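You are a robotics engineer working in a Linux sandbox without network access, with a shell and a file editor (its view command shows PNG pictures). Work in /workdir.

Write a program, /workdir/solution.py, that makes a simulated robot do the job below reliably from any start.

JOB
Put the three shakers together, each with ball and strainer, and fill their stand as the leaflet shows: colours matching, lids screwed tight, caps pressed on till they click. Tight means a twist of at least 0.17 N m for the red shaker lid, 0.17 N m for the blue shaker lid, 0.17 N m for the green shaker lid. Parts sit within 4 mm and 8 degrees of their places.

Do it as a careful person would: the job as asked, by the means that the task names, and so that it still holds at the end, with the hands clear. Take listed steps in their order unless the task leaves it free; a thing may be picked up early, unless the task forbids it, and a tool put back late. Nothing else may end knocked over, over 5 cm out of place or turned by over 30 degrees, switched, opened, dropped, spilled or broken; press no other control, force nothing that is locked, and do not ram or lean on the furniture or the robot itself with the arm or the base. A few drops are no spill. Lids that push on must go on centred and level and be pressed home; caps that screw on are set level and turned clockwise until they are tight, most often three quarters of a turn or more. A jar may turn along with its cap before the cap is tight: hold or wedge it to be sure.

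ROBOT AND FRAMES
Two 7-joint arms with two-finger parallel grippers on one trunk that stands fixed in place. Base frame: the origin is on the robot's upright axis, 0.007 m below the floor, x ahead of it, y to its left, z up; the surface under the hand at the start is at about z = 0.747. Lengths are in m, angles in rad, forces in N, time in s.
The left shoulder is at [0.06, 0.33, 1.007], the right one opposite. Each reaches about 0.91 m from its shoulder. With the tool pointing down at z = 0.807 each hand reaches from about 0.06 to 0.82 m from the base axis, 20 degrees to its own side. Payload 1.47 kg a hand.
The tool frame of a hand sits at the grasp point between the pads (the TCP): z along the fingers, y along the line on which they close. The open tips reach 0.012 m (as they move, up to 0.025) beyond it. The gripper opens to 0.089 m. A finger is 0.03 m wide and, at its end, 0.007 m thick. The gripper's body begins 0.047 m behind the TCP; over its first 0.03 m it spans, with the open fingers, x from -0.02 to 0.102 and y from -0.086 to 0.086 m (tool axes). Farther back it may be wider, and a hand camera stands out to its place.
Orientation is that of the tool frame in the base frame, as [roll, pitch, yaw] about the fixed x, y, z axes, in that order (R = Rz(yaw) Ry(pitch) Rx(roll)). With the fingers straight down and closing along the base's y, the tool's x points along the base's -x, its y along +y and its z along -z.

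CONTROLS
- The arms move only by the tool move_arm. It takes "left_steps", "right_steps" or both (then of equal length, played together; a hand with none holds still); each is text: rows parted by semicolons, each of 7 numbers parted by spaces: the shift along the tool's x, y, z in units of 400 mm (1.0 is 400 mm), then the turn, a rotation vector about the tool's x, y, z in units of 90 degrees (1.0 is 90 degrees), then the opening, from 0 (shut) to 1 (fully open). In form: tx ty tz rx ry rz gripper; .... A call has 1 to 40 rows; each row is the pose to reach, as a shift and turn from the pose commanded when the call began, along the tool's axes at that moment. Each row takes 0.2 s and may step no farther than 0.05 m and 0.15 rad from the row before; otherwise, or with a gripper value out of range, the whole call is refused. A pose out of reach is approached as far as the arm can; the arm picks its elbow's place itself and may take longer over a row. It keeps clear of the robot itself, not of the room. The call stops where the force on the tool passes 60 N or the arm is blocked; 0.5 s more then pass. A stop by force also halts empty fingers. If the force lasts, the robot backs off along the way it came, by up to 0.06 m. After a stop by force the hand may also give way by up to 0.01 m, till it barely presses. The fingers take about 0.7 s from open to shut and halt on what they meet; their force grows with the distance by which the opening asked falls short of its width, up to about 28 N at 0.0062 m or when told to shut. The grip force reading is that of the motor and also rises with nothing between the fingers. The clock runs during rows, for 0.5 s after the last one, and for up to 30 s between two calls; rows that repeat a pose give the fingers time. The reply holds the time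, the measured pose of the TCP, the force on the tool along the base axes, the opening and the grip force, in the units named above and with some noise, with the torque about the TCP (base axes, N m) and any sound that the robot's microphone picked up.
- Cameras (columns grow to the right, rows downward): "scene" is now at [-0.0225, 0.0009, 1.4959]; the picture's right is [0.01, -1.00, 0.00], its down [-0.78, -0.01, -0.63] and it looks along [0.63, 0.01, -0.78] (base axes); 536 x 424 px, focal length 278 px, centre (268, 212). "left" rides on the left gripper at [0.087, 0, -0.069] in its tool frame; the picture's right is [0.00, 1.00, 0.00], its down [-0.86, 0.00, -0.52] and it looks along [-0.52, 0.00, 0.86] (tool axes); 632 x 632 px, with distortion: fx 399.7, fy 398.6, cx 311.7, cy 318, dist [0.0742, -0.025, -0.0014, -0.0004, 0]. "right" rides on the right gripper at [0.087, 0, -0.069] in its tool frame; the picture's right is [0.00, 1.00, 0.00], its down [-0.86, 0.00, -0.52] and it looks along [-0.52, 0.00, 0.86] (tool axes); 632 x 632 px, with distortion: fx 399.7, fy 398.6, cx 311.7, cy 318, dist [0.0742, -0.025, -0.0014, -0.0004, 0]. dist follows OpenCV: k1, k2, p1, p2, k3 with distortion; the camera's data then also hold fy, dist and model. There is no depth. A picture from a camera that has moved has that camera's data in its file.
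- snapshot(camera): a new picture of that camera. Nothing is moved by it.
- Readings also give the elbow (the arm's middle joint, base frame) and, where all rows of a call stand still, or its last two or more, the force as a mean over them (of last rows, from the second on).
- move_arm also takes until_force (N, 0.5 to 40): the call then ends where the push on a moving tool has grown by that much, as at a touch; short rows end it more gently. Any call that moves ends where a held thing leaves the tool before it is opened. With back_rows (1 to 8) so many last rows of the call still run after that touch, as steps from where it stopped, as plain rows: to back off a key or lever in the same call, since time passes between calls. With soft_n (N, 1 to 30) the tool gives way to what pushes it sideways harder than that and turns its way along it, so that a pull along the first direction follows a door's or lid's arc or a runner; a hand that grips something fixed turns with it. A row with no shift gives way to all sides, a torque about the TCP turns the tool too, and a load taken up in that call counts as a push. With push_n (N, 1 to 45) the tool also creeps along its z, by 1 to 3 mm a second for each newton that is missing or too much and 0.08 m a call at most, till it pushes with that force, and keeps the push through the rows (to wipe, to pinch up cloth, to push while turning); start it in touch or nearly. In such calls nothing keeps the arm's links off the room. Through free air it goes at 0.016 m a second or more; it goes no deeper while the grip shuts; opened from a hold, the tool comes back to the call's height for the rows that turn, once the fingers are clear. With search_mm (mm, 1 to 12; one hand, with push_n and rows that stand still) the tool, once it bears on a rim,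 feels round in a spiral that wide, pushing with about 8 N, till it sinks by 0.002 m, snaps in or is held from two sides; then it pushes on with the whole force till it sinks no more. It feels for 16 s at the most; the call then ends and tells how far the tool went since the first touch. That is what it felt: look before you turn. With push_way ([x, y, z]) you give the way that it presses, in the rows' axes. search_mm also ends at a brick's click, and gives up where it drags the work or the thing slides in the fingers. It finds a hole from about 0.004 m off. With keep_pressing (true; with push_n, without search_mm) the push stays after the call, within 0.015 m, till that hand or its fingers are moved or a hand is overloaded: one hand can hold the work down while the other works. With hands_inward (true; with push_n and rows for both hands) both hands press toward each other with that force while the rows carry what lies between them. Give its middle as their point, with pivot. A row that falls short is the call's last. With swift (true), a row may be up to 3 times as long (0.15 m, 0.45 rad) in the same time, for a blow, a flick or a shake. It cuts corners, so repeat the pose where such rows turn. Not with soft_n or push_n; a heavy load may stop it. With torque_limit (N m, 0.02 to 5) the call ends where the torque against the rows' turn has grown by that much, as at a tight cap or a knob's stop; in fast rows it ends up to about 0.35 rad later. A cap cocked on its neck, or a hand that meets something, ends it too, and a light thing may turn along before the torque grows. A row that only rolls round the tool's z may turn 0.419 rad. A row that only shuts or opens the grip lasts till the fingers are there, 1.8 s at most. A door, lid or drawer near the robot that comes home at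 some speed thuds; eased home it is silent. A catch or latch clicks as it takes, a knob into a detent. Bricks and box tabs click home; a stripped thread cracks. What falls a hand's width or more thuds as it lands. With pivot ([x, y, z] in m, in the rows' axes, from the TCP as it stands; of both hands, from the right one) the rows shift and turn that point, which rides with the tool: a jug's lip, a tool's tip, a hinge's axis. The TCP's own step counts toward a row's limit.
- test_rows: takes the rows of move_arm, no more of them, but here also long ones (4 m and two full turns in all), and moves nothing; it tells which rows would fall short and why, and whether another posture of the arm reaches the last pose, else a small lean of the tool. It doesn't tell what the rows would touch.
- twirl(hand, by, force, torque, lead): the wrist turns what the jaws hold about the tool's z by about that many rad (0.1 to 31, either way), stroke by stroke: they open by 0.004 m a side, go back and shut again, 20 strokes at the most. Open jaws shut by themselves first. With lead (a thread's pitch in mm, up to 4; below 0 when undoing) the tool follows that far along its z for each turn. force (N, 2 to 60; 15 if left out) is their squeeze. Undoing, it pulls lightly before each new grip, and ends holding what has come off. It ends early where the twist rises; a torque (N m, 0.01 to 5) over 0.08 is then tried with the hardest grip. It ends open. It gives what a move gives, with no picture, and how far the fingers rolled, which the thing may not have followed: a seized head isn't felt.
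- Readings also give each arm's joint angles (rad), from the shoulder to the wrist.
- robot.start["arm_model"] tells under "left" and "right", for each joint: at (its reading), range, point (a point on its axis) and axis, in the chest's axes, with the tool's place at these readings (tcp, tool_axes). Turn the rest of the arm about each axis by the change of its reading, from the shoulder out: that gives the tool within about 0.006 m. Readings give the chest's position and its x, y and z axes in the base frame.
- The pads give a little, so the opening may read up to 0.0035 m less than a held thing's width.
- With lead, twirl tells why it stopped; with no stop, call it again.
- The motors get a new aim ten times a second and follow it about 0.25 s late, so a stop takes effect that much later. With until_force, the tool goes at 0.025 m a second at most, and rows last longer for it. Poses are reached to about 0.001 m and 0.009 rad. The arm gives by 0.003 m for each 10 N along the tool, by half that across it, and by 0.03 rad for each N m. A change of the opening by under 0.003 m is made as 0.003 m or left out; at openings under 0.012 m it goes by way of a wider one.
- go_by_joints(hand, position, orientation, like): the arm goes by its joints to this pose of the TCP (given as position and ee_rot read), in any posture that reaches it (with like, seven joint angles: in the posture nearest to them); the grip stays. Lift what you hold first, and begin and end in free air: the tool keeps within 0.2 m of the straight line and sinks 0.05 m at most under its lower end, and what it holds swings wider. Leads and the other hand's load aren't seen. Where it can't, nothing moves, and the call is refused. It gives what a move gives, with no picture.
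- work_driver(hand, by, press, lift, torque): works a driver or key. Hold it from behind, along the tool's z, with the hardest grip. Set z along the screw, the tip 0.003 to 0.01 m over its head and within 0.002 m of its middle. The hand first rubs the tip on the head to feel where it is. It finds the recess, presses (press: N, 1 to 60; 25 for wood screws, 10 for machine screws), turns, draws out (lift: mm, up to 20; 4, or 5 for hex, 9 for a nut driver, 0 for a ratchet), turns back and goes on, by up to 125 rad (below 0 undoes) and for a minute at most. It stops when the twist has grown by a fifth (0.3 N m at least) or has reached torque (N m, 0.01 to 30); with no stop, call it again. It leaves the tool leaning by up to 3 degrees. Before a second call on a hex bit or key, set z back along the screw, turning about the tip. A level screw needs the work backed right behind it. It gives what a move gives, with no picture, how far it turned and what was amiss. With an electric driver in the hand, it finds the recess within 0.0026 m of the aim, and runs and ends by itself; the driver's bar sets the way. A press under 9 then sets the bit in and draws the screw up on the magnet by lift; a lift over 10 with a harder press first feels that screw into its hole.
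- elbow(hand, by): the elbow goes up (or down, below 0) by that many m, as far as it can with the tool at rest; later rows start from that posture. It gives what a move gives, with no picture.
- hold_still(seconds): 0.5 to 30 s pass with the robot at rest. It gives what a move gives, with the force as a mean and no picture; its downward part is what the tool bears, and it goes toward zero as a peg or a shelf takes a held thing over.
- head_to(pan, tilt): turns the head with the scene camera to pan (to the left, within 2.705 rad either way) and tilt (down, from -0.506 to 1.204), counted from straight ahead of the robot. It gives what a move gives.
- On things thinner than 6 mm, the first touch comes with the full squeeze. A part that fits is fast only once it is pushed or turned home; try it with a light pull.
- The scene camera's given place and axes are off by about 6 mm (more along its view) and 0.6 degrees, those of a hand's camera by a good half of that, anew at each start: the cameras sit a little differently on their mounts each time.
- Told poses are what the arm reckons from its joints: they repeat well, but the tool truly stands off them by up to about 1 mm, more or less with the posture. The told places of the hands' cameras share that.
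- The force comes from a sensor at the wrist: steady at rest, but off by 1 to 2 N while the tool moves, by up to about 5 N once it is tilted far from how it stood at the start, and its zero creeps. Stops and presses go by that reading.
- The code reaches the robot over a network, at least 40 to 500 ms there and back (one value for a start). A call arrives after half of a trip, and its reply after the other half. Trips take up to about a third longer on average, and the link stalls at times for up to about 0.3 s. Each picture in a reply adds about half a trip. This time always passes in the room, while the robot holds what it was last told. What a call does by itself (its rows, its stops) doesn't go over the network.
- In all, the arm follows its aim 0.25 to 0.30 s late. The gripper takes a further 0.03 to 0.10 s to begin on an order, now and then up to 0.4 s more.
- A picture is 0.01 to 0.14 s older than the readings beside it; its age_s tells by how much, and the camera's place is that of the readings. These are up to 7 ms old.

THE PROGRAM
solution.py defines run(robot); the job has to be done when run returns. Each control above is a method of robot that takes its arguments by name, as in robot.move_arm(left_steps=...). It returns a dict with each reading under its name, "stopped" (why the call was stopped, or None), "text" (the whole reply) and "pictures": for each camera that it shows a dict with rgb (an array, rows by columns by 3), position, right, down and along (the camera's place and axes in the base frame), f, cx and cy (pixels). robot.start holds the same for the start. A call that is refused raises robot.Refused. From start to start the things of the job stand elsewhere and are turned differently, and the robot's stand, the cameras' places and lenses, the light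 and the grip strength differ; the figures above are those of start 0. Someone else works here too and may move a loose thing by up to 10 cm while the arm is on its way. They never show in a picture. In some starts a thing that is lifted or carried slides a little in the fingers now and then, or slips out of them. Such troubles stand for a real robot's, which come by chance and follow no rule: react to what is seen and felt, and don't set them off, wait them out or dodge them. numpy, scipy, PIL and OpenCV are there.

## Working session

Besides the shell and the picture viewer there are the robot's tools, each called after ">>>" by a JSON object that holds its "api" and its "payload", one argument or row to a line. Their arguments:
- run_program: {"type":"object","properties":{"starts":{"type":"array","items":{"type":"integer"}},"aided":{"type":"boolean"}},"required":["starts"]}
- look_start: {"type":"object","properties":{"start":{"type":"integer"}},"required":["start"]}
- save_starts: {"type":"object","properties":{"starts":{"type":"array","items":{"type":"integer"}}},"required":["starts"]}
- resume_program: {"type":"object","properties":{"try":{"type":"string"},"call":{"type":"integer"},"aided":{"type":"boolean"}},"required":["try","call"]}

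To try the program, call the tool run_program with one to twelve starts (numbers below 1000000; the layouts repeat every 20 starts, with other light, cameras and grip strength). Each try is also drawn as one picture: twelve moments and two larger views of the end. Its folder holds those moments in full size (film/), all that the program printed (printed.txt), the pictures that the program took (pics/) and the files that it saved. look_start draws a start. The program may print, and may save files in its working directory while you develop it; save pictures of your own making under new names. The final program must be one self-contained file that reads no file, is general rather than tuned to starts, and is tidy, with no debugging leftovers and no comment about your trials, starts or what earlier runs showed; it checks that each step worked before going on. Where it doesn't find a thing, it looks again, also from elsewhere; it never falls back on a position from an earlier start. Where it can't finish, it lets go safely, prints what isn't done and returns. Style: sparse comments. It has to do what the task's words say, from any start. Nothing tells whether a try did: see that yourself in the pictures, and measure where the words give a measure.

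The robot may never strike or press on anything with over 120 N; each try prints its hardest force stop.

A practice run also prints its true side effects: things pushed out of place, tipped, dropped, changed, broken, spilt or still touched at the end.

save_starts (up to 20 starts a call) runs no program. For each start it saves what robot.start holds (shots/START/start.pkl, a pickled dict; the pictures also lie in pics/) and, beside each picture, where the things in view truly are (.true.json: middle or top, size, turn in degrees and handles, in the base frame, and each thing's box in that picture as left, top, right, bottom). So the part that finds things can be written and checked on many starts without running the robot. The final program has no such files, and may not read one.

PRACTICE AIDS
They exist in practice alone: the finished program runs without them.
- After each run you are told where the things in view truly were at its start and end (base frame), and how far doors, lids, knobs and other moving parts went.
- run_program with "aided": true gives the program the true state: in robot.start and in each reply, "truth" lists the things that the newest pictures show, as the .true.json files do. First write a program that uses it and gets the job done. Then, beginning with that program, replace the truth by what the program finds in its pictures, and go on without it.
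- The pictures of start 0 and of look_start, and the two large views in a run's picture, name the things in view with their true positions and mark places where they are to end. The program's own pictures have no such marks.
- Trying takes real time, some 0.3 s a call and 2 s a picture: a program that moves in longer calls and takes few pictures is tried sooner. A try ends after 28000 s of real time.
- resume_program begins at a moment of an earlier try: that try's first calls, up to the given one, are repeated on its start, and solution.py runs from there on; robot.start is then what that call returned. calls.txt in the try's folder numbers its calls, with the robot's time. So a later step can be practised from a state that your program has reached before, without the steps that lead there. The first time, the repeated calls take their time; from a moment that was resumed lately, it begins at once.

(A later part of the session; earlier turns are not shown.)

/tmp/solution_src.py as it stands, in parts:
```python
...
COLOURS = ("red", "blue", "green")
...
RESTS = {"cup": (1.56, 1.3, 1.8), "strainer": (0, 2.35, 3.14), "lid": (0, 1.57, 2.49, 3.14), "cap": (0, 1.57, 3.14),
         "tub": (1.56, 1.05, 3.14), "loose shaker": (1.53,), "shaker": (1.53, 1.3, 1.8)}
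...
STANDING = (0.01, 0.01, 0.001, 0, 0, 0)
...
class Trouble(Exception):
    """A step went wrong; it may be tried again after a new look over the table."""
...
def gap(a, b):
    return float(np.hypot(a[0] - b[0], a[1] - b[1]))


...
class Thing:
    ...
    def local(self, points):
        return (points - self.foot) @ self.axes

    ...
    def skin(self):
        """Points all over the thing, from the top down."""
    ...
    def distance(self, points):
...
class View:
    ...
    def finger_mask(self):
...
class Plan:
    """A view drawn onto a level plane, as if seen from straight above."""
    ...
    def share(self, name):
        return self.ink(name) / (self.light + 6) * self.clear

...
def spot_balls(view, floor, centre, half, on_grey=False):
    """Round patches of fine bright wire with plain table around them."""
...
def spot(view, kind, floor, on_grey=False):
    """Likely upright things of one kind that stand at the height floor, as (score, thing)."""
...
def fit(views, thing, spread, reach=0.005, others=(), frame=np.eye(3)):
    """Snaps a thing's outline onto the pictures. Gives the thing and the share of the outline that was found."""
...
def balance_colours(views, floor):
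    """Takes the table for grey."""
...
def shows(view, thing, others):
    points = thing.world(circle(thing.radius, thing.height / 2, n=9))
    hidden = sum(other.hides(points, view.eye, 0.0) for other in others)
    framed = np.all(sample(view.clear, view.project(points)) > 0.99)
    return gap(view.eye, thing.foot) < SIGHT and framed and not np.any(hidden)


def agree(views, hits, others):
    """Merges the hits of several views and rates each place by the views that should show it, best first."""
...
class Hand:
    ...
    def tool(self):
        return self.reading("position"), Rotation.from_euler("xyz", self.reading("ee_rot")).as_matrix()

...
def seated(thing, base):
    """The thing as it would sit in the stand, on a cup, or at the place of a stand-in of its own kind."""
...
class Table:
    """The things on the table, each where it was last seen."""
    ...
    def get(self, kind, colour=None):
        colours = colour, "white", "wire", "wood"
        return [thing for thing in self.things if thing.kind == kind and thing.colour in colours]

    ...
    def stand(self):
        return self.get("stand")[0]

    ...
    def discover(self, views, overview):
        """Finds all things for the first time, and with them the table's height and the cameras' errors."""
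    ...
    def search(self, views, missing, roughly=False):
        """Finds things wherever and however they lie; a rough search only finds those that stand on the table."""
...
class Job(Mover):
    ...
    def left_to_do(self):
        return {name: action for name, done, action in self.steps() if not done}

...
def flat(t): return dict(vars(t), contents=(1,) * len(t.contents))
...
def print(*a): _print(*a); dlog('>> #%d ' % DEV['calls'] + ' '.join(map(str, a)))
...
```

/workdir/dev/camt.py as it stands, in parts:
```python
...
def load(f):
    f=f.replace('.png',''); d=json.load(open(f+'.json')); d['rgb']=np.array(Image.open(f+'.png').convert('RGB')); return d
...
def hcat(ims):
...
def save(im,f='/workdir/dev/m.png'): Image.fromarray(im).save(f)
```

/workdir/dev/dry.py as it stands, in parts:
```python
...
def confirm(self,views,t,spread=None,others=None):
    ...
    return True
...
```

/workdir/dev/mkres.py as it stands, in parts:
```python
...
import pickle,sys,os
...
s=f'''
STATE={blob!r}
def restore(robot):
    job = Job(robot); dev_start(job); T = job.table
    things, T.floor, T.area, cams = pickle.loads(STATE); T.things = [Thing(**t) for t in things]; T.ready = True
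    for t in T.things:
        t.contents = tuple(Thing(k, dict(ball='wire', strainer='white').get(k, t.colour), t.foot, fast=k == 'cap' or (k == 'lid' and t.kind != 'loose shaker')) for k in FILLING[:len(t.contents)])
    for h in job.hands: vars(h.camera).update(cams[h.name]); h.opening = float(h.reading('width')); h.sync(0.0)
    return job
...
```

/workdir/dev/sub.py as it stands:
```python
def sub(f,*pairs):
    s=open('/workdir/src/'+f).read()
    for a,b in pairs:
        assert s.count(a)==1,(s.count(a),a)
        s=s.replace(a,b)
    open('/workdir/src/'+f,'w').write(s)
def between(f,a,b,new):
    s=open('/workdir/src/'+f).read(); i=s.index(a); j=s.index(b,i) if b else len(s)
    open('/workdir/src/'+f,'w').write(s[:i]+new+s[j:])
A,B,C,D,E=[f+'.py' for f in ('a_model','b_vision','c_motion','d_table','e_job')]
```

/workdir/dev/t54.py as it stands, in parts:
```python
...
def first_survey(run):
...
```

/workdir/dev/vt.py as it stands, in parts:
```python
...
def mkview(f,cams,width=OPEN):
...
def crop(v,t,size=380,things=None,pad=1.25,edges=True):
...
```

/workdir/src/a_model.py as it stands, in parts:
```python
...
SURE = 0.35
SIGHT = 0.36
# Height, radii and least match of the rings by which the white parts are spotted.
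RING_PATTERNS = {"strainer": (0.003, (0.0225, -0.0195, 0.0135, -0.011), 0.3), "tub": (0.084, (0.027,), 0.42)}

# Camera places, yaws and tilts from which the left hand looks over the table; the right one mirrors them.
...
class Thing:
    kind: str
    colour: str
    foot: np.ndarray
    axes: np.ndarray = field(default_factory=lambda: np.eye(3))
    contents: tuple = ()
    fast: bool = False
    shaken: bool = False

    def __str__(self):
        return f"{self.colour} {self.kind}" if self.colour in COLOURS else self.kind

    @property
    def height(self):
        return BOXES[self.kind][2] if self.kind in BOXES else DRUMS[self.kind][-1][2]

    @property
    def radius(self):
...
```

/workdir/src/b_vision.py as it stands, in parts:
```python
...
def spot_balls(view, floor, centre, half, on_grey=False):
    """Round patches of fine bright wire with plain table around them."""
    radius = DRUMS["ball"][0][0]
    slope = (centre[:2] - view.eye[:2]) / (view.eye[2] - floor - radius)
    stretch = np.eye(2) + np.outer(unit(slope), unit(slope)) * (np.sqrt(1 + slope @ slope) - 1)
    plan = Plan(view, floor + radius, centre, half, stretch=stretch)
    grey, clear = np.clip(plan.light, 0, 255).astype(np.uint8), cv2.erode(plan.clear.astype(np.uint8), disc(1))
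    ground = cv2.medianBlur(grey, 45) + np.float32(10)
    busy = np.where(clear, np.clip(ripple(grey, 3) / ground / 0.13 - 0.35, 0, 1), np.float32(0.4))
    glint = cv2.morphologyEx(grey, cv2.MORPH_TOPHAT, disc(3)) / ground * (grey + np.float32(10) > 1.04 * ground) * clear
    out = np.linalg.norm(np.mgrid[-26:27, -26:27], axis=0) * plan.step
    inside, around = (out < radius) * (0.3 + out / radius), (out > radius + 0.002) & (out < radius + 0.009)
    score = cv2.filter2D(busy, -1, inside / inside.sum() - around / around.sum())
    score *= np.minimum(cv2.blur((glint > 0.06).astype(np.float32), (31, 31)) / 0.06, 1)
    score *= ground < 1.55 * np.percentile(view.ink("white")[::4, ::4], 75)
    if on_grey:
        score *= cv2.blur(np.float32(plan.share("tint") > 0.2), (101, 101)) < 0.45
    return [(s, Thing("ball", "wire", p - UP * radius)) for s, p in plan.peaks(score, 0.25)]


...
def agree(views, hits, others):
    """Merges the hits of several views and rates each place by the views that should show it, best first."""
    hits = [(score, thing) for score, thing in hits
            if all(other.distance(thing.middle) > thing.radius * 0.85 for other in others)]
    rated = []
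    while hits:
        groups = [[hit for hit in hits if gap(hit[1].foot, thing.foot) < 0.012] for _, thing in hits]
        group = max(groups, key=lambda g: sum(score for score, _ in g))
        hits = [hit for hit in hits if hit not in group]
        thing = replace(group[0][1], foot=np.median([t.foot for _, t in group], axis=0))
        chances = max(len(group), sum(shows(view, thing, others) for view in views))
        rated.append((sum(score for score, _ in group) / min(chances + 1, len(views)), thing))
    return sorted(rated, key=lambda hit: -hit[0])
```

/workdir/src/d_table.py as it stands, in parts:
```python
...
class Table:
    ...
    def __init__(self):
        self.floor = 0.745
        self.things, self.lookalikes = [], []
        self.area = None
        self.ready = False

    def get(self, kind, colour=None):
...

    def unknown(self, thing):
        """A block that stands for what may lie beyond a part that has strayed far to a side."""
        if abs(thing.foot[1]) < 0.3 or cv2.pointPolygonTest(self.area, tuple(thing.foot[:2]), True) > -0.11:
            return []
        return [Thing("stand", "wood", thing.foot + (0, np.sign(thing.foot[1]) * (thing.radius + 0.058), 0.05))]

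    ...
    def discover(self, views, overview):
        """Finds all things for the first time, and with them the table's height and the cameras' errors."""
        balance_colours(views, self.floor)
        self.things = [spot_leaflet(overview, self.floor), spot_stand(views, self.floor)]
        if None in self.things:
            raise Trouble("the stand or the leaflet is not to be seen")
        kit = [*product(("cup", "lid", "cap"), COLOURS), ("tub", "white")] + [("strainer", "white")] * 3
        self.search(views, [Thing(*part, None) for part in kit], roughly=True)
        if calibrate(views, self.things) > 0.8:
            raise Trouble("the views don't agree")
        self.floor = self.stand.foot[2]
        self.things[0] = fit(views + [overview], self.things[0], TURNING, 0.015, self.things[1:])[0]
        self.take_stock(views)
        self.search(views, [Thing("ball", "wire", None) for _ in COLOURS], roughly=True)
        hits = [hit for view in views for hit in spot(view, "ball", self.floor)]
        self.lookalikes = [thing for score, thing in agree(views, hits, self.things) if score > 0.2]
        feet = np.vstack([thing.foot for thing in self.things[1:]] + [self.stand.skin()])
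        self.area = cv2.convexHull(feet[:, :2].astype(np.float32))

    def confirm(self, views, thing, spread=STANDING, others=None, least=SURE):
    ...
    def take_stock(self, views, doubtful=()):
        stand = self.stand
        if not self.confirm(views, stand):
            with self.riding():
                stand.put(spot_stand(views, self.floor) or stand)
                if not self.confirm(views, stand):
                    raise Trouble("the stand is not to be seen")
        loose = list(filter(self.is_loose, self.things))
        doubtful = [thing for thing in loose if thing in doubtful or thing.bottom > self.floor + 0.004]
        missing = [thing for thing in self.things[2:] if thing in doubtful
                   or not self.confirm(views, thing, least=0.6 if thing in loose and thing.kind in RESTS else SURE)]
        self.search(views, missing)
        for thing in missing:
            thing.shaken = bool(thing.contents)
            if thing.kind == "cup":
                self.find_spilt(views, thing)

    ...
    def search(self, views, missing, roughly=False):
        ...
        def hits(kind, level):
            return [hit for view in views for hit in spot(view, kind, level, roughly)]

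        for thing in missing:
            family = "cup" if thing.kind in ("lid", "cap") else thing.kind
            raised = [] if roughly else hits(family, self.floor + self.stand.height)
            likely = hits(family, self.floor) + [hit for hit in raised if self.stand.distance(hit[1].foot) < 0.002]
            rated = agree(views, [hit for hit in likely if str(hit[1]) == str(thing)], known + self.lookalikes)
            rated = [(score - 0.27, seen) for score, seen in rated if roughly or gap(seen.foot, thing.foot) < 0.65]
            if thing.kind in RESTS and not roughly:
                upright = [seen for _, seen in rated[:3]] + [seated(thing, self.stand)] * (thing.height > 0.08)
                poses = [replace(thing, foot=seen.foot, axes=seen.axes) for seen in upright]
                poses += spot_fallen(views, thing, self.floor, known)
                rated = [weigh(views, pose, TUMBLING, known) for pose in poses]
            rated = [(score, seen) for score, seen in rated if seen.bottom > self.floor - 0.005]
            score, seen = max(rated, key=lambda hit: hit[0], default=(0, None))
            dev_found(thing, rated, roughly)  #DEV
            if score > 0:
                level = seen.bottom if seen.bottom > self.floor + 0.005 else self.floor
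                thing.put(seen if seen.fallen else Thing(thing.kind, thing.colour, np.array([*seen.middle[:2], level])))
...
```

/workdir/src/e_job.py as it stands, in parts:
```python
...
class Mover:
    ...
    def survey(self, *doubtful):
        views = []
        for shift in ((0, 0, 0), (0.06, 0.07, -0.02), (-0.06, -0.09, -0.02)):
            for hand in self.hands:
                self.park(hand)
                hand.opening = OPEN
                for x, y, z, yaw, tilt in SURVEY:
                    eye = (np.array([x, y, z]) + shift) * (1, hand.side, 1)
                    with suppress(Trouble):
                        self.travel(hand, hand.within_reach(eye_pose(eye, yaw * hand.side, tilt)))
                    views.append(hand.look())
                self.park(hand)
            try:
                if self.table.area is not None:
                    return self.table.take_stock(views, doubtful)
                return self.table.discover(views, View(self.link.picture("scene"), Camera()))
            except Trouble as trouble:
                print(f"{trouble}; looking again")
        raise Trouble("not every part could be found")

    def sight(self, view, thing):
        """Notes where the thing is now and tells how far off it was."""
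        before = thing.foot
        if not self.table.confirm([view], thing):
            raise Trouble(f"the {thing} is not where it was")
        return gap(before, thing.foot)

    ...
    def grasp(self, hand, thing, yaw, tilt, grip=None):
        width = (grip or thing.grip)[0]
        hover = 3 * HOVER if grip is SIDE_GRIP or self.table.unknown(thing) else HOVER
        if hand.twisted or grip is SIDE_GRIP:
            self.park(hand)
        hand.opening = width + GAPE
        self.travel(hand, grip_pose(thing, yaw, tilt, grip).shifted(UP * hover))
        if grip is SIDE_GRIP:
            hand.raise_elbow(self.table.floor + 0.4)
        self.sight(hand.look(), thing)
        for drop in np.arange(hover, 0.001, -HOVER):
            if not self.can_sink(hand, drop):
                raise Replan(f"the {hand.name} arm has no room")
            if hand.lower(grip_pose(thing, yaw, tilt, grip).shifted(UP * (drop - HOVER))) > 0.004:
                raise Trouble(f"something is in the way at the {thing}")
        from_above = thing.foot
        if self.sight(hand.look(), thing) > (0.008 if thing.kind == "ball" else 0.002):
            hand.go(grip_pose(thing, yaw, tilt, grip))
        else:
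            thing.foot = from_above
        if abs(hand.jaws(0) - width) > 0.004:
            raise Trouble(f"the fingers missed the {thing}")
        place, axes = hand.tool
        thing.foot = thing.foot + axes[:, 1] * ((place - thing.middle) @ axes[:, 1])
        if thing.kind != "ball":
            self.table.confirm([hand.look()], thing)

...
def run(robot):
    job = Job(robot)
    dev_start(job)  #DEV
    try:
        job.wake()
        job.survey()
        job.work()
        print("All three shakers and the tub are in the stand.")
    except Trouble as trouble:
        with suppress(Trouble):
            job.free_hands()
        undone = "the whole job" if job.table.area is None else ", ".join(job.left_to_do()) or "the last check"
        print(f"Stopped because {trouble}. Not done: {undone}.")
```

View /workdir/dev/m.png

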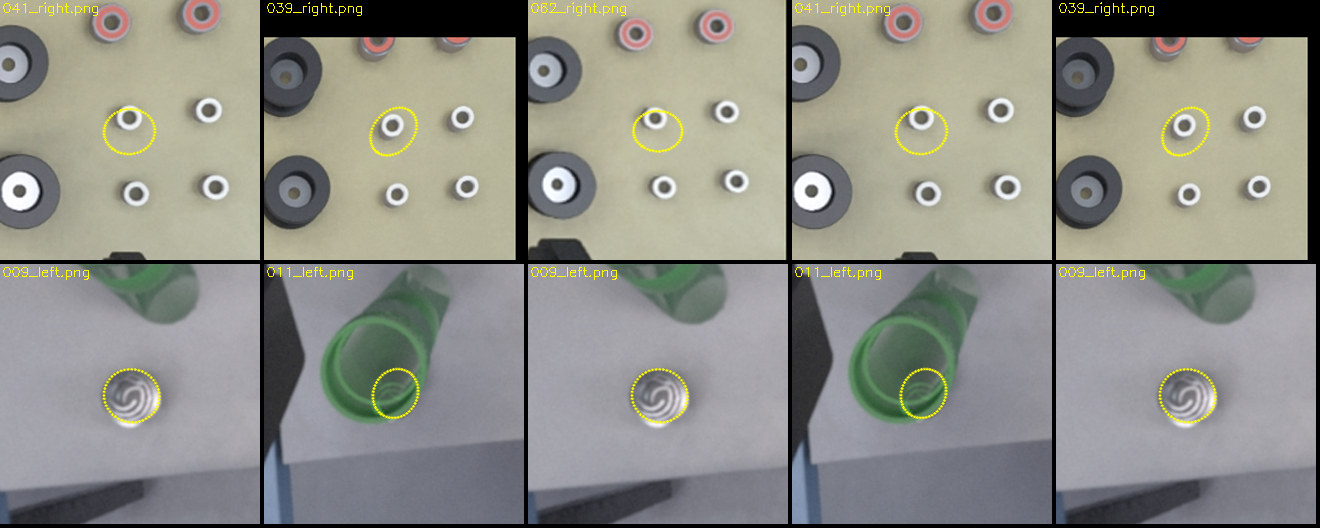

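```bash
cd /workdir/dev; mkdir -p ../data/disc; cat > t55.py <<'E'
"""cache discovery (without balls) of every run's first survey"""
from t54 import *
import pickle,os
runs=[d.split('/')[-1] for d in sorted(glob.glob('/workdir/runs/0*_start*')) if int(d.split('/')[-1][:3])>=18 and len(glob.glob(d+'/pics/*.png'))>25]
for run in runs[int(sys.argv[1])::2]:
    f=f'/workdir/data/disc/{run}.pkl'
    if os.path.exists(f): continue
    V,S=first_survey(run)
    if not V: continue
    T=Table()
    try: T.discover(V,S); r='ok'
    except Trouble as e: r=str(e)
    pickle.dump(dict(things=[flat(t) for t in T.things if t],floor=T.floor,cams={('left' if 'left' in v.name else 'right'):vars(v.camera) for v in V},r=r),open(f,'wb'))
    if r!='ok': print(run,r,flush=True)
E
export OMP_NUM_THREADS=1; (timeout 570 python3 t55.py 0 & timeout 570 python3 t55.py 1; wait); ls ../data/disc | wc -l; ls ../shots | tr '\n' ' '; ls ../data | tr '\n' ' '; sed -n 1,40p dry.py | cut -c1-200
```

```text
60
0 1 10 11 12 13 14 15 16 17 18 19 2 3 4 5 6 7 8 9 disc geo geo2 geo3 geo4 geo5 sv0 sv124 sv128 sv130 sv132 sv133 sv135 sv138 sv139 sv21 sv22 sv23 sv24 sv25 sv26 sv27 sv28 sv29 """Dry run of the planner on the true layouts, with a perfect robot and no vision."""
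from vt import *
import pickle
def layout(s):
    T={}
    for f in glob.glob(f'/workdir/shots/{s}/pics/*.true.json'):
        for t in json.load(open(f))['things']: T[(t['name'],tuple(t['centre']))]=t
    th=[x for x in map(from_truth,T.values()) if x]; th.sort(key=lambda t:t.kind!='stand')
    st=pickle.load(open(f'/workdir/shots/{s}/start.pkl','rb'))
    import os; f=f'/workdir/shots/{s}/leaf.pkl'
    if not os.path.exists(f):
        g=dict(globals()); import inspect; exec(inspect.getsource(spot_leaflet).replace('0.45','0.1'),g)
        pickle.dump(vars(g['spot_leaflet'](View(st['pictures']['scene'],Camera()),th[0].foot[2])),open(f,'wb'))
    return st,[Thing(**pickle.load(open(f,'rb')))]+th
class R: pass
def play(self,poses,**o):
    self.pose=poses[-1]; self.link.reply=self.reply=dict(self.link.reply); n=self.name
    self.reply[n+'_position']=self.pose.place; self.reply[n+'_ee_rot']=Rotation.from_matrix(self.pose.axes).as_euler('xyz')
    if self.opening: self.reply[n+'_width']=self.opening; self.was=self.opening
    else: self.reply[n+'_width']=self.was-GAPE
    self.heard='snap'; assert min(map(self.slack,poses))>-0.016,min(map(self.slack,poses)); return True
Hand.lower=lambda s,p,*a:s.play([p.shifted(UP*.001)]) and 0; Hand.play=play; Hand.look=lambda s:None; Hand.screw=lambda *a:True
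def confirm(self,views,t,spread=None,others=None):
    if others is not None: t.foot=np.array([*t.foot[:2],self.floor+.142])
    return True
def check_seat(self,hand,t,base): t.foot=seated(t,base).foot; t.axes=np.eye(3)
Table.confirm=confirm; Job.can_sink=lambda *a:True; Hand.raise_elbow=Job.check_load=Hand.unwind=lambda *a:None; Job.check_seat=check_seat
import warnings; warnings.simplefilter('ignore')
def dry(s,jit=0):
    r=R(); r.start,th=layout(s%20); j=Job(r); T=j.table; T.things=th; T.floor=th[1].foot[2]; rng=np.random.default_rng(s)
    T.area=cv2.convexHull(np.vstack([t.foot for t in th[1:]]+[th[1].skin()])[:,:2].astype('f4'))
    for k,c,n in [(k,c,1) for k in('cup','lid','cap') for c in COLOURS]+[('tub','white',1),('strainer','white',3),('ball','wire',3)]:
        while len(T.get(k,c))<n: p=T.free_places(Thing(k,c,None),0.035); T.things.append(p[rng.integers(min(len(p),30))])
    if s>=20:
        for t in ([T.stand] if s>=40 else [])+[T.things[i] for i in rng.integers(2,len(T.things),3)]:
            for _ in range(200):
                a=rng.uniform(0,6.3); g=replace(t,foot=t.foot+rng.uniform(.02,.1)*np.array([np.cos(a),np.sin(a),0]))
                if min(o.distance(g.skin()).min() for o in T.besides(t))>.015 and cv2.pointPolygonTest(T.area,tuple(g.foot[:2]),True)>-.02: t.foot=g.foot; break
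    DEV['lines'].clear(); t0=time.time(); j.wake(); res='ok'
    try:
```

```bash
cd /workdir/dev; export OMP_NUM_THREADS=1; (timeout 570 python3 t55.py 0 & timeout 570 python3 t55.py 1; wait); ls ../data/disc | wc -l
```

```text
051_start141 the ball is not to be seen
96
```

```bash
cd /workdir/dev; cat > t56.py <<'E'
from t54 import *
import pickle,os
def cached(run):
    D=pickle.load(open(f'/workdir/data/disc/{run}.pkl','rb')); V,S=first_survey(run)
    for v in V: vars(v.camera).update(D['cams']['left' if 'left' in v.name else 'right']); v.clear=v.finger_mask()
    return V,[Thing(**t) for t in D['things']],D['floor']
RUNS=[f[:-4] for f in sorted(os.listdir('/workdir/data/disc'))]
if __name__=='__main__':
  out=[]
  for run in RUNS[int(sys.argv[1])::2]:
    V,things,floor=cached(run); others=[t for t in things if t.kind!='ball']
    if len(others)<15: continue
    hull=cv2.convexHull(np.vstack([t.foot for t in others[1:]]+[others[1].skin()])[:,:2].astype('f4'))
    H=[(v,h) for v in V for h in spot(v,'ball',floor)]
    for s,t in agree(V,[h for _,h in H],others):
        if s<.08: continue
        own=[(v,h[0]) for v,h in H if gap(h[1].foot,t.foot)<.012]
        tints=[]
        for v,_ in own:
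            p=Plan(v,floor,t.foot,.05); tints.append(float(np.median(p.share('tint')[p.clear])))
        out.append(dict(run=run,s=s,foot=t.foot,local=others[1].local(t.foot),hits=[h for _,h in own],tints=tints,out=-cv2.pointPolygonTest(hull,tuple(t.foot[:2]),True),
          near=min(o.distance(t.middle) for o in others[1:]),shows=sum(shows(v,t,others) for v in V),took=any(b.kind=='ball' and gap(b.foot,t.foot)<.012 for b in things)))
  pickle.dump(out,open(f'/tmp/balls{sys.argv[1]}.pkl','wb'))
E
export OMP_NUM_THREADS=1; (timeout 570 python3 t56.py 0 & timeout 570 python3 t56.py 1; wait); ls -la /tmp/balls*
```

```text
-rw-r--r-- 1 agent agent 139979 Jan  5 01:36 /tmp/balls0.pkl
-rw-r--r-- 1 agent agent 162672 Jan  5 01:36 /tmp/balls1.pkl
```

```bash
cd /workdir/dev; cat > t57.py <<'E'
import pickle,numpy as np,collections
B=sum((pickle.load(open(f'/tmp/balls{i}.pkl','rb')) for i in (0,1)),[])
for b in B:
    b['true']=b['took'] or (b['run']=='051_start141' and np.hypot(*(b['foot'][:2]-(.405,.518)))<.01)
T=[b for b in B if b['true']]; F=[b for b in B if not b['true']]
print(len(T),len(F))
f=lambda b:'%s s%.2f %s hits%s tint%s out%.2f near%.2f shows%d'%(b['run'],b['s'],b['foot'][:2].round(2),np.round(b['hits'],2).tolist(),np.round(b['tints'],2).tolist(),b['out'],b['near'],b['shows'])
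print('weakest true'); [print(' ',f(b)) for b in sorted(T,key=lambda b:b['s'])[:8]]
print('most tinted true'); [print(' ',f(b)) for b in sorted(T,key=lambda b:-min(b['tints']))[:5]]
print('farthest true'); [print(' ',f(b)) for b in sorted(T,key=lambda b:-b['out'])[:4]]; print(max(b['near'] for b in T))
print('false, grey'); [print(' ',f(b)) for b in sorted([b for b in F if min(b['tints'])<.14],key=lambda b:-b['s'])[:12]]
print('false, near'); [print(' ',f(b)) for b in sorted([b for b in F if b['out']<.22],key=lambda b:-b['s'])[:8]]
print('least tinted strong false'); [print(' ',f(b)) for b in sorted([b for b in F if b['s']>.2],key=lambda b:min(b['tints']))[:10]]
E
python3 t57.py | cut -c1-200
```

```text
288 934
weakest true
  051_start141 s0.24 [0.4  0.52] hits[0.45, 0.28] tint[0.01, 0.22] out0.08 near0.05 shows1
  044_start124 s0.29 [0.77 0.46] hits[0.37, 0.46, 0.31] tint[0.01, 0.03, 0.01] out0.04 near0.08 shows3
  044_start124 s0.31 [0.8  0.38] hits[0.4, 0.45, 0.5, 0.25, 0.26] tint[0.01, 0.02, 0.01, 0.01, 0.01] out0.03 near0.07 shows4
  026_start82 s0.32 [0.82 0.3 ] hits[0.42, 0.4, 0.32, 0.47, 0.64] tint[0.01, 0.01, 0.01, 0.01, 0.01] out0.05 near0.09 shows6
  051_start141 s0.34 [0.54 0.56] hits[0.43, 0.67, 0.25] tint[0.05, 0.04, 0.01] out0.05 near0.06 shows2
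  024_start75 s0.34 [0.68 0.48] hits[0.32, 0.48, 0.63, 0.27] tint[0.08, 0.01, 0.01, 0.01] out0.08 near0.12 shows3
  047_start4 s0.35 [0.77 0.46] hits[0.5, 0.54, 0.34] tint[0.01, 0.02, 0.01] out0.04 near0.08 shows3
  043_start101 s0.35 [0.4  0.52] hits[0.62, 0.42] tint[0.01, 0.22] out0.08 near0.06 shows1
most tinted true
  044_start119 s0.66 [0.37 0.27] hits[0.79, 0.61, 0.82, 0.79, 0.8, 0.92, 0.53] tint[0.05, 0.06, 0.1, 0.07, 0.07, 0.06, 0.05] out0.13 near0.11 shows6
  045_start119 s0.67 [0.37 0.28] hits[0.79, 0.61, 0.82, 0.83, 0.81, 0.92, 0.59] tint[0.05, 0.06, 0.1, 0.07, 0.07, 0.06, 0.05] out0.13 near0.11 shows6
  044_start121 s0.37 [0.4  0.52] hits[0.69, 0.42] tint[0.04, 0.25] out0.08 near0.06 shows1
  051_start139 s0.57 [0.36 0.28] hits[0.68, 0.55, 0.72, 0.7, 0.62, 0.91, 0.42] tint[0.03, 0.05, 0.06, 0.04, 0.04, 0.04, 0.03] out0.13 near0.11 shows6
  018_start42 s0.52 [0.51 0.41] hits[0.66, 0.73, 0.44, 0.74, 0.56] tint[0.03, 0.03, 0.04, 0.05, 0.05] out0.08 near0.06 shows4
farthest true
  019_start68 s0.50 [0.81 0.13] hits[0.65, 0.65, 0.58, 0.53, 0.59, 0.27, 0.76, 0.44] tint[0.02, 0.03, 0.02, 0.02, 0.02, 0.02, 0.03, 0.03] out0.15 near0.15 shows5
  045_start128 s0.53 [0.81 0.13] hits[0.73, 0.71, 0.67, 0.65, 0.68, 0.38, 0.61, 0.35] tint[0.02, 0.04, 0.02, 0.02, 0.02, 0.02, 0.04, 0.04] out0.15 near0.15 shows5
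  043_start108 s0.50 [0.81 0.13] hits[0.65, 0.66, 0.59, 0.58, 0.66, 0.33, 0.64, 0.41] tint[0.01, 0.02, 0.01, 0.01, 0.01, 0.01, 0.03, 0.03] out0.15 near0.15 shows5
  024_start68 s0.49 [0.81 0.13] hits[0.67, 0.64, 0.62, 0.56, 0.65, 0.28, 0.64, 0.39] tint[0.02, 0.04, 0.02, 0.02, 0.02, 0.02, 0.03, 0.03] out0.15 near0.15 shows5
0.1543311809584648
false, grey
  044_start120 s0.30 [ 0.62 -0.69] hits[0.38, 0.51, 0.29] tint[0.28, 0.26, 0.13] out0.31 near0.28 shows2
  048_start9 s0.29 [ 1.13 -0.09] hits[0.58] tint[0.04] out0.34 near0.34 shows0
  039_start6 s0.27 [ 1.08 -0.39] hits[0.55] tint[0.07] out0.38 near0.37 shows1
  043_start100 s0.27 [ 1.07 -0.37] hits[0.53] tint[0.05] out0.36 near0.33 shows1
  051_start140 s0.26 [ 1.07 -0.36] hits[0.51] tint[0.06] out0.36 near0.33 shows1
  048_start10 s0.25 [0.56 0.72] hits[0.51] tint[0.08] out0.33 near0.31 shows0
  035_start7 s0.25 [ 1.12 -0.34] hits[0.51] tint[0.06] out0.43 near0.41 shows1
  048_start7 s0.25 [ 1.12 -0.34] hits[0.5] tint[0.07] out0.43 near0.41 shows1
  048_start6 s0.25 [ 1.08 -0.39] hits[0.5] tint[0.06] out0.39 near0.37 shows1
  019_start60 s0.25 [ 1.07 -0.37] hits[0.5] tint[0.05] out0.36 near0.33 shows0
  039_start0 s0.25 [ 1.07 -0.37] hits[0.49] tint[0.05] out0.36 near0.33 shows1
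  047_start0 s0.25 [ 1.07 -0.37] hits[0.49] tint[0.05] out0.36 near0.33 shows1
false, near
  050_start135 s0.23 [0.84 0.17] hits[0.45] tint[0.07] out-0.03 near0.07 shows0
  044_start122 s0.22 [0.99 0.11] hits[0.45] tint[0.07] out0.15 near0.13 shows0
  045_start122 s0.21 [0.99 0.11] hits[0.42] tint[0.07] out0.15 near0.13 shows0
  050_start133 s0.21 [0.92 0.23] hits[0.42] tint[0.07] out0.06 near0.05 shows1
  044_start119 s0.19 [ 0.19 -0.23] hits[0.39] tint[0.09] out0.16 near0.14 shows1
  051_start142 s0.19 [0.9  0.12] hits[0.39] tint[0.07] out0.06 near0.05 shows1
  019_start78 s0.19 [1.12 0.  ] hits[0.38] tint[0.08] out0.14 near0.14 shows0
  045_start119 s0.19 [ 0.19 -0.24] hits[0.38] tint[0.09] out0.16 near0.13 shows1
least tinted strong false
  051_start140 s0.22 [0.48 0.7 ] hits[0.45] tint[0.03] out0.39 near0.37 shows0
  024_start66 s0.24 [ 1.08 -0.39] hits[0.47] tint[0.04] out0.38 near0.36 shows1
  043_start116 s0.20 [0.5 0.7] hits[0.4] tint[0.04] out0.32 near0.30 shows1
  048_start9 s0.29 [ 1.13 -0.09] hits[0.58] tint[0.04] out0.34 near0.34 shows0
  039_start0 s0.22 [ 1.12 -0.04] hits[0.45] tint[0.04] out0.35 near0.38 shows0
  047_start0 s0.25 [ 1.07 -0.37] hits[0.49] tint[0.05] out0.36 near0.33 shows1
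  043_start100 s0.27 [ 1.07 -0.37] hits[0.53] tint[0.05] out0.36 near0.33 shows1
  039_start0 s0.25 [ 1.07 -0.37] hits[0.49] tint[0.05] out0.36 near0.33 shows1
  018_start0 s0.24 [ 1.07 -0.37] hits[0.49] tint[0.05] out0.36 near0.33 shows1
  033_start90 s0.24 [0.56 0.73] hits[0.48] tint[0.05] out0.34 near0.31 shows0
```

```bash
cd /workdir/dev; cat >> t57.py <<'E'
print('====');
print('false, 2+ hits, near'); [print(' ',f(b)) for b in sorted([b for b in F if b['out']<.28 and len(b['hits'])>1],key=lambda b:-b['s'])[:8]]
print('false, 2+ grey hits'); [print(' ',f(b)) for b in sorted([b for b in F if sum(t<.15 for t in b['tints'])>1],key=lambda b:-b['s'])[:8]]
E
python3 t57.py | sed -n '/====/,$p' | cut -c1-200; cat ../runs/0[345]*/log.txt | grep "seen ball" | sed 's/.* q//; s/ .*//' | sort -n | uniq -c | head -24 | tr '\n' ';'; cat > t58.py <<'E'
from t56 import *
V,things,floor=cached('051_start141'); cams={'right':V[-1].camera,'left':V[0].camera}
ims=[]
for k in ('181_right','183_right','146_left','162_left','164_left'):
    v=mkview(f'/workdir/runs/051_start141/pics/{k}.png',cams,.058); p=np.array([*v.tool[0][:2],floor])
    h=spot_balls(v,floor,p,.06); print(k,[(round(s,2),t.foot.round(3)) for s,t in h]); ims.append(crop(v,Thing('ball','wire',p),280,pad=2.2))
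save(hcat(ims),'m.png')
E
python3 t58.py
```

```text
====
false, 2+ hits, near
  051_start142 s0.21 [ 0.19 -0.28] hits[0.36, 0.29] tint[0.08, 0.11] out0.26 near0.24 shows2
  033_start89 s0.20 [ 0.19 -0.28] hits[0.28, 0.31] tint[0.07, 0.1] out0.28 near0.26 shows2
  033_start89 s0.19 [ 0.19 -0.31] hits[0.25, 0.32] tint[0.07, 0.1] out0.28 near0.27 shows2
  045_start127 s0.19 [ 0.24 -0.08] hits[0.31, 0.25] tint[0.09, 0.12] out0.22 near0.23 shows1
  035_start5 s0.18 [ 0.19 -0.29] hits[0.28, 0.27] tint[0.07, 0.11] out0.26 near0.26 shows2
  024_start70 s0.17 [ 0.8  -0.06] hits[0.25, 0.25] tint[0.75, 0.63] out0.02 near0.02 shows2
  045_start128 s0.17 [ 0.7  -0.22] hits[0.32, 0.42, 0.26] tint[0.03, 0.04, 0.05] out0.04 near0.04 shows5
  019_start69 s0.16 [ 0.8 -0.1] hits[0.26, 0.34, 0.32, 0.33] tint[0.02, 0.04, 0.04, 0.02] out0.01 near0.06 shows7
false, 2+ grey hits
  019_start78 s0.24 [0.61 0.63] hits[0.57, 0.38] tint[0.08, 0.07] out0.34 near0.32 shows3
  051_start142 s0.21 [ 0.19 -0.28] hits[0.36, 0.29] tint[0.08, 0.11] out0.26 near0.24 shows2
  033_start89 s0.20 [ 0.19 -0.28] hits[0.28, 0.31] tint[0.07, 0.1] out0.28 near0.26 shows2
  043_start103 s0.20 [0.19 0.34] hits[0.33, 0.26] tint[0.08, 0.08] out0.39 near0.36 shows1
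  033_start89 s0.19 [ 0.19 -0.31] hits[0.25, 0.32] tint[0.07, 0.1] out0.28 near0.27 shows2
  045_start127 s0.19 [ 0.24 -0.08] hits[0.31, 0.25] tint[0.09, 0.12] out0.22 near0.23 shows1
  024_start70 s0.19 [ 0.18 -0.3 ] hits[0.26, 0.3] tint[0.07, 0.06] out0.29 near0.26 shows2
  051_start137 s0.19 [ 0.19 -0.3 ] hits[0.28, 0.28] tint[0.09, 0.12] out0.30 near0.28 shows2
      4 0.00;      1 0.53;      2 0.57;      1 0.59;      3 0.61;      1 0.62;      1 0.63;      2 0.64;      4 0.65;     12 0.66;      1 0.67;      7 0.68;      4 0.69;      7 0.70;      3 0.71;     16 0.72;     17 0.73;     18 0.74;     11 0.75;     16 0.76;     13 0.77;     20 0.78;     13 0.79;     21 0.80;181_right [(0.75, array([ 0.689, -0.671,  0.748])), (0.27, array([ 0.679, -0.603,  0.748]))]
183_right [(0.72, array([ 0.688, -0.67 ,  0.748]))]
146_left [(0.9, array([0.545, 0.556, 0.748]))]
162_left [(0.52, array([0.495, 0.151, 0.748])), (0.78, array([0.449, 0.21 , 0.748]))]
164_left [(0.59, array([0.498, 0.15 , 0.748])), (0.73, array([0.45 , 0.21 , 0.748]))]
```

View /workdir/dev/m.png

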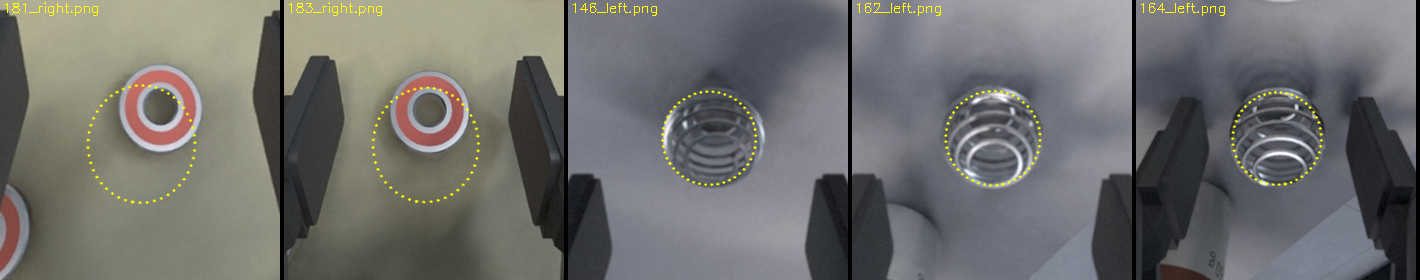

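```bash
cd /workdir/dev; cat > t59.py <<'E'
from t56 import *
out=[]
for run in RUNS[int(sys.argv[1])::2]:
    V,things,floor=cached(run)
    for v in V: v.camera.saved=getattr(v.camera,'saved',v.camera.mount); v.camera.mount=np.zeros(6); v.clear=v.finger_mask()
    rows=[]
    for fam in ('cup','tub','strainer'):
        H=[h for v in V for h in spot(v,fam,.745)]
        for name in {str(h[1]) for h in H}:
            true=[t for t in things if str(t)==name]; order=things.index(true[0])
            for s,t in agree(V,[h for h in H if str(h[1])==name],things[:order])[:len(true)+2]:
                d=min(gap(t.foot,u.foot) for u in true)
                if d<.015 or d>.03: rows.append((name,s,d<.015,t,sum(gap(h[1].foot,t.foot)<.012 for h in H if str(h[1])==name)))
    for v in V: v.camera.mount=v.camera.saved; v.clear=v.finger_mask()
    for name,s,ok,t,n in rows:
        q=fit(V,replace(t,foot=np.array([*t.foot[:2],floor])),STANDING,.008,[u for u in things if gap(u.foot,t.foot)>.02])[1] if (s>.22 and not ok) else 0
        out.append((run,name.split()[-1],name,round(s,2),ok,t.foot[:2].round(2).tolist(),n,round(q,2)))
pickle.dump(out,open(f'/tmp/parts{sys.argv[1]}.pkl','wb'))
E
export OMP_NUM_THREADS=1; (timeout 570 python3 t59.py 0 & timeout 570 python3 t59.py 1; wait); cat > t60.py <<'E'
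import pickle
P=sum((pickle.load(open(f'/tmp/parts{i}.pkl','rb')) for i in (0,1)),[])
f=lambda p:'%s %s s%.2f %s n%d q%.2f'%(p[0][9:],p[2],p[3],p[5],p[6],p[7])
for k in ('cup','lid','cap','tub','strainer'):
    T=sorted([p for p in P if p[1]==k and p[4]],key=lambda p:p[3]); F=sorted([p for p in P if p[1]==k and not p[4]],key=lambda p:-p[3])
    print(k,len(T)); print('  true ',' | '.join(map(f,T[:4]))); print('  false',' | '.join(map(f,F[:4])), '| max q',max([p[7] for p in F]+[0]))
E
python3 t60.py
```

```text
cup 314
  true  45 green cup s0.11 [0.64, 0.33] n1 q0.00 | 79 blue cup s0.12 [0.58, 0.33] n6 q0.00 | 106 green cup s0.13 [0.64, 0.33] n3 q0.00 | 122 green cup s0.13 [0.6, 0.33] n2 q0.00
  false 70 blue cup s0.24 [0.47, 0.43] n1 q0.01 | 118 green cup s0.23 [0.75, 0.37] n1 q0.02 | 138 green cup s0.23 [0.76, 0.36] n1 q0.01 | 78 green cup s0.23 [0.75, 0.37] n1 q0.01 | max q 0.02
lid 305
  true  110 blue lid s0.10 [0.62, -0.3] n3 q0.00 | 90 blue lid s0.11 [0.62, -0.3] n2 q0.00 | 58 blue lid s0.12 [0.6, -0.16] n3 q0.00 | 79 green lid s0.13 [0.55, -0.37] n2 q0.00
  false 139 red lid s0.56 [0.49, 0.72] n2 q0.08 | 116 green lid s0.47 [1.0, 0.21] n1 q0.00 | 62 blue lid s0.46 [0.94, 0.13] n1 q0.00 | 4 green lid s0.46 [0.72, 0.59] n1 q0.00 | max q 0.34
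cap 309
  true  66 red cap s0.08 [0.6, 0.05] n6 q0.00 | 106 red cap s0.08 [0.6, 0.03] n4 q0.00 | 131 blue cap s0.09 [0.57, -0.08] n5 q0.00 | 63 red cap s0.09 [0.52, -0.12] n4 q0.00
  false 65 red cap s0.47 [0.45, 0.73] n1 q0.35 | 68 red cap s0.47 [0.42, 0.7] n1 q0.46 | 68 red cap s0.47 [0.42, 0.69] n1 q0.36 | 108 red cap s0.47 [0.42, 0.7] n1 q0.42 | max q 0.59
tub 110
  true  111 tub s0.05 [0.51, 0.06] n4 q0.00 | 115 tub s0.05 [0.62, 0.13] n1 q0.00 | 6 tub s0.05 [0.55, -0.13] n4 q0.00 | 77 tub s0.06 [0.54, -0.15] n2 q0.00
  false 114 tub s0.24 [0.5, 0.34] n1 q0.06 | 134 tub s0.22 [0.5, 0.34] n1 q0.00 | 45 tub s0.14 [0.26, -0.13] n1 q0.00 | 90 tub s0.14 [0.29, -0.2] n1 q0.00 | max q 0.06
strainer 305
  true  66 strainer s0.03 [0.53, 0.07] n6 q0.00 | 106 strainer s0.04 [0.53, 0.05] n4 q0.00 | 103 strainer s0.04 [0.55, 0.21] n2 q0.00 | 90 strainer s0.05 [0.6, -0.05] n1 q0.00
  false 126 strainer s0.06 [0.63, 0.44] n1 q0.00 | 101 strainer s0.04 [0.44, 0.19] n1 q0.00 | 9 strainer s0.04 [0.7, 0.36] n1 q0.00 | max q 0
```

```bash
cd /workdir/dev; cat > t60.py <<'E'
import pickle,numpy as np
P=sum((pickle.load(open(f'/tmp/parts{i}.pkl','rb')) for i in (0,1)),[])
f=lambda p:'%s %s s%.2f %s n%d'%(p[0][9:],p[2],p[3],p[5],p[6])
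for k in ('cup','lid','cap','tub','strainer'):
    A=[p for p in P if p[1]==k and p[4]]
    T=sorted([p for p in A if not any(q[0]==p[0] and q[2]==p[2] and q[3]>p[3] and np.hypot(*np.subtract(p[5],q[5]))<.04 for q in A)],key=lambda p:p[3]); F=sorted([p for p in P if p[1]==k and not p[4]],key=lambda p:-p[3])
    print(k,len(T)); print('  true ',' | '.join(map(f,T[:5]))); print('  fewest',' | '.join(map(f,sorted(T,key=lambda p:(p[6],p[3]))[:3]))); print('  false',' | '.join(map(f,F[:2]+[p for p in F if p[6]>1][:3])))
E
python3 t60.py
```

```text
cup 288
  true  101 green cup s0.32 [0.48, 0.5] n1 | 133 green cup s0.41 [0.45, 0.56] n1 | 15 green cup s0.52 [0.48, 0.32] n3 | 73 green cup s0.54 [0.44, 0.55] n2 | 41 green cup s0.55 [0.48, 0.51] n2
  fewest 101 green cup s0.32 [0.48, 0.5] n1 | 133 green cup s0.41 [0.45, 0.56] n1 | 73 green cup s0.54 [0.44, 0.55] n2
  false 70 blue cup s0.24 [0.47, 0.43] n1 | 118 green cup s0.23 [0.75, 0.37] n1
lid 288
  true  68 red lid s0.65 [0.46, -0.54] n2 | 68 red lid s0.65 [0.46, -0.54] n2 | 108 red lid s0.65 [0.46, -0.54] n2 | 128 red lid s0.65 [0.46, -0.54] n2 | 79 blue lid s0.69 [0.34, -0.47] n3
  fewest 68 red lid s0.65 [0.46, -0.54] n2 | 68 red lid s0.65 [0.46, -0.54] n2 | 108 red lid s0.65 [0.46, -0.54] n2
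  false 139 red lid s0.56 [0.49, 0.72] n2 | 116 green lid s0.47 [1.0, 0.21] n1 | 139 red lid s0.56 [0.49, 0.72] n2 | 68 blue lid s0.40 [0.89, 0.35] n2
cap 288
  true  79 green cap s0.57 [0.46, -0.16] n5 | 79 blue cap s0.67 [0.4, -0.26] n6 | 128 blue cap s0.72 [0.32, -0.35] n4 | 83 green cap s0.73 [0.52, -0.46] n4 | 123 green cap s0.74 [0.51, -0.46] n5
  fewest 128 blue cap s0.72 [0.32, -0.35] n4 | 83 green cap s0.73 [0.52, -0.46] n4 | 63 green cap s0.74 [0.51, -0.46] n4
  false 65 red cap s0.47 [0.45, 0.73] n1 | 68 red cap s0.47 [0.42, 0.7] n1 | 58 blue cap s0.23 [0.81, -0.33] n3 | 58 red cap s0.12 [0.8, -0.29] n2
tub 96
  true  123 tub s0.38 [0.55, 0.05] n5 | 79 tub s0.39 [0.33, -0.32] n2 | 91 tub s0.48 [0.51, 0.08] n4 | 106 tub s0.49 [0.56, -0.14] n5 | 119 tub s0.51 [0.33, -0.31] n2
  fewest 79 tub s0.39 [0.33, -0.32] n2 | 119 tub s0.51 [0.33, -0.31] n2 | 119 tub s0.51 [0.33, -0.31] n2
  false 114 tub s0.24 [0.5, 0.34] n1 | 134 tub s0.22 [0.5, 0.34] n1
strainer 288
  true  79 strainer s0.38 [0.42, -0.09] n4 | 106 strainer s0.40 [0.4, 0.28] n5 | 11 strainer s0.42 [0.51, -0.01] n6 | 106 strainer s0.43 [0.77, 0.27] n6 | 106 strainer s0.44 [0.53, 0.06] n10
  fewest 79 strainer s0.38 [0.42, -0.09] n4 | 73 strainer s0.54 [0.61, 0.48] n4 | 113 strainer s0.57 [0.61, 0.47] n4
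  false 126 strainer s0.06 [0.63, 0.44] n1 | 101 strainer s0.04 [0.44, 0.19] n1
```

```bash
cd /workdir/dev; cat > e63.py <<'E'
from sub import *
sub(A,("    shaken: bool = False\n","    shaken: bool = False\n    misses: int = 0\n"))
sub(B,("chances = max(len(group), sum(","chances = max(2, len(group), sum("),
('plan.share("tint") > 0.2)','plan.share("tint") > 0.16)'))
sub(D,("""        self.ready = False
""","""        self.complete = self.ready = False
"""),
("""    def unknown(self, thing):""","""    def stray(self, thing, margin):
        \"\"\"How far the thing lies outside the area where the parts were laid out, beyond the margin.\"\"\"
        inside = 0 if self.area is None else cv2.pointPolygonTest(self.area, tuple(thing.foot[:2]), True)
        return max(0, -inside - margin)

    def mark_area(self):
        feet = np.vstack([thing.foot for thing in self.things[1:]] + [self.stand.skin()])
        self.area = cv2.convexHull(feet[:, :2].astype(np.float32))

    def unknown(self, thing):"""),
("cv2.pointPolygonTest(self.area, tuple(thing.foot[:2]), True) > -0.11:","not self.stray(thing, 0.11):"),
("""        balance_colours(views, self.floor)
""","""        balance_colours(views, self.floor)
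        self.area = None
"""),
("""        self.search(views, [Thing("ball", "wire", None) for _ in COLOURS], roughly=True)
        hits = [hit for view in views for hit in spot(view, "ball", self.floor)]
        self.lookalikes = [thing for score, thing in agree(views, hits, self.things) if score > 0.2]
        feet = np.vstack([thing.foot for thing in self.things[1:]] + [self.stand.skin()])
        self.area = cv2.convexHull(feet[:, :2].astype(np.float32))
""","""        self.mark_area()
        self.search(views, [Thing("ball", "wire", None) for _ in COLOURS], roughly=True)
        rated = agree(views, [hit for view in views for hit in spot(view, "ball", self.floor)], self.things)
        self.lookalikes = [thing for score, thing in rated if score > 0.17 and self.stray(thing, FRINGE)]
        self.mark_area()
        self.complete = True
"""),
("""        doubtful = [thing for thing in loose if thing in doubtful or thing.bottom > self.floor + 0.004]
""","""        doubtful = [thing for thing in loose if thing in doubtful or thing.bottom > self.floor + 0.004]
        for ball in self.get("ball"):
            if ball.misses > 2:
                ball.misses = 0
                self.lookalikes.append(replace(ball))
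                doubtful.append(ball)
"""),
("""            rated = [(score - 0.27, seen) for score, seen in rated if roughly or gap(seen.foot, thing.foot) < 0.65]
            if thing.kind in RESTS and not roughly:
                upright = [seen for _, seen in rated[:3]] + [seated(thing, self.stand)] * (thing.height > 0.08)
""","""            rated = [(score - LIKELY - self.stray(seen, FRINGE), seen) for score, seen in rated]
            if thing.kind in RESTS and not roughly:
                upright = [seen for _, seen in rated if gap(seen.foot, thing.foot) < 0.65][:3]
                upright += [seated(thing, self.stand)] * (thing.height > 0.08)
"""))
sub(A,("SIGHT = 0.36\n","""SIGHT = 0.36
# The score that makes a find likely; it has to be higher beyond the fringe round the other parts.
LIKELY, FRINGE = 0.25, 0.17
"""))
sub(E,("if self.table.area is not None:","if self.table.complete:"),
("""        undone = "the whole job" if job.table.area is None else ", ".join(job.left_to_do()) or "the last check"
""","""        undone = (", ".join(job.left_to_do()) or "the last check") if job.table.complete else "the whole job"
"""),
("""        if not self.table.confirm([view], thing):
""","""        if not self.table.confirm([view], thing):
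            thing.misses += 1
"""),
("""            raise Trouble(f"the fingers missed the {thing}")
""","""            thing.misses += 1
            raise Trouble(f"the fingers missed the {thing}")
        thing.misses = 0
"""))
E
python3 e63.py; sed -i 's/T.ready = True/T.ready = T.complete = True/' mkres.py; sed -n 40,60p dry.py; cat > t61.py <<'E'
"""full discovery on all saved first surveys, compared with the cache"""
from t56 import *
for run in RUNS[::-1][int(sys.argv[1])::2]:
    D=pickle.load(open(f'/workdir/data/disc/{run}.pkl','rb')); V,S=first_survey(run); T=Table(); old=[Thing(**t) for t in D['things']]
    try: T.discover(V,S)
    except Trouble as e: print(run,e,flush=True); continue
    d=[(str(t),t.foot.round(3)) for t in T.things if min(gap(t.foot,u.foot) for u in old if str(u)==str(t))>.004]
    if d: print(run,d,flush=True)
print('end')
E
export OMP_NUM_THREADS=1; (python3 t61.py 0 > /tmp/d0.txt 2>&1 & python3 t61.py 1 > /tmp/d1.txt 2>&1; wait); cat /tmp/d0.txt /tmp/d1.txt
```

```text
    try:
        for _ in range(80):
            if not (todo:=j.left_to_do()): break
            name,a=next(iter(todo.items()))
            with suppress(Replan): a()
        else: res='LOOP '+name
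    except (Trouble,AssertionError) as e: res='FAIL %s: %r'%(name,e)
    if res!="ok": save(topview(T.things,T.area,title=str(s)),f"/tmp/dry{s}.png")
    L=[l for l in DEV['lines'] if '->' in l]
    print(s,res,'%.0fs'%(time.time()-t0),len(L),'moves; tilts',' '.join(l.split('[')[0].split()[-1][:3]+l.split(' t')[-1][:4].strip() for l in L if abs(float(l.split(' t')[-1].split()[0]))>.5),*[l[:30] for l in DEV['lines'] if l.startswith('pull')],*[l.split()[1][0]+l.split()[3] for l in DEV['lines'] if l.startswith('holding')])
if __name__=='__main__':
    for s in map(int,sys.argv[1:]): dry(s)
    if len(sys.argv)==2: print('\n'.join(l for l in DEV['lines'] if not l.startswith(' ')))
Still running in the background as job /tmp/bash_jobs.1000/82d981124511 (pid 9572).
```

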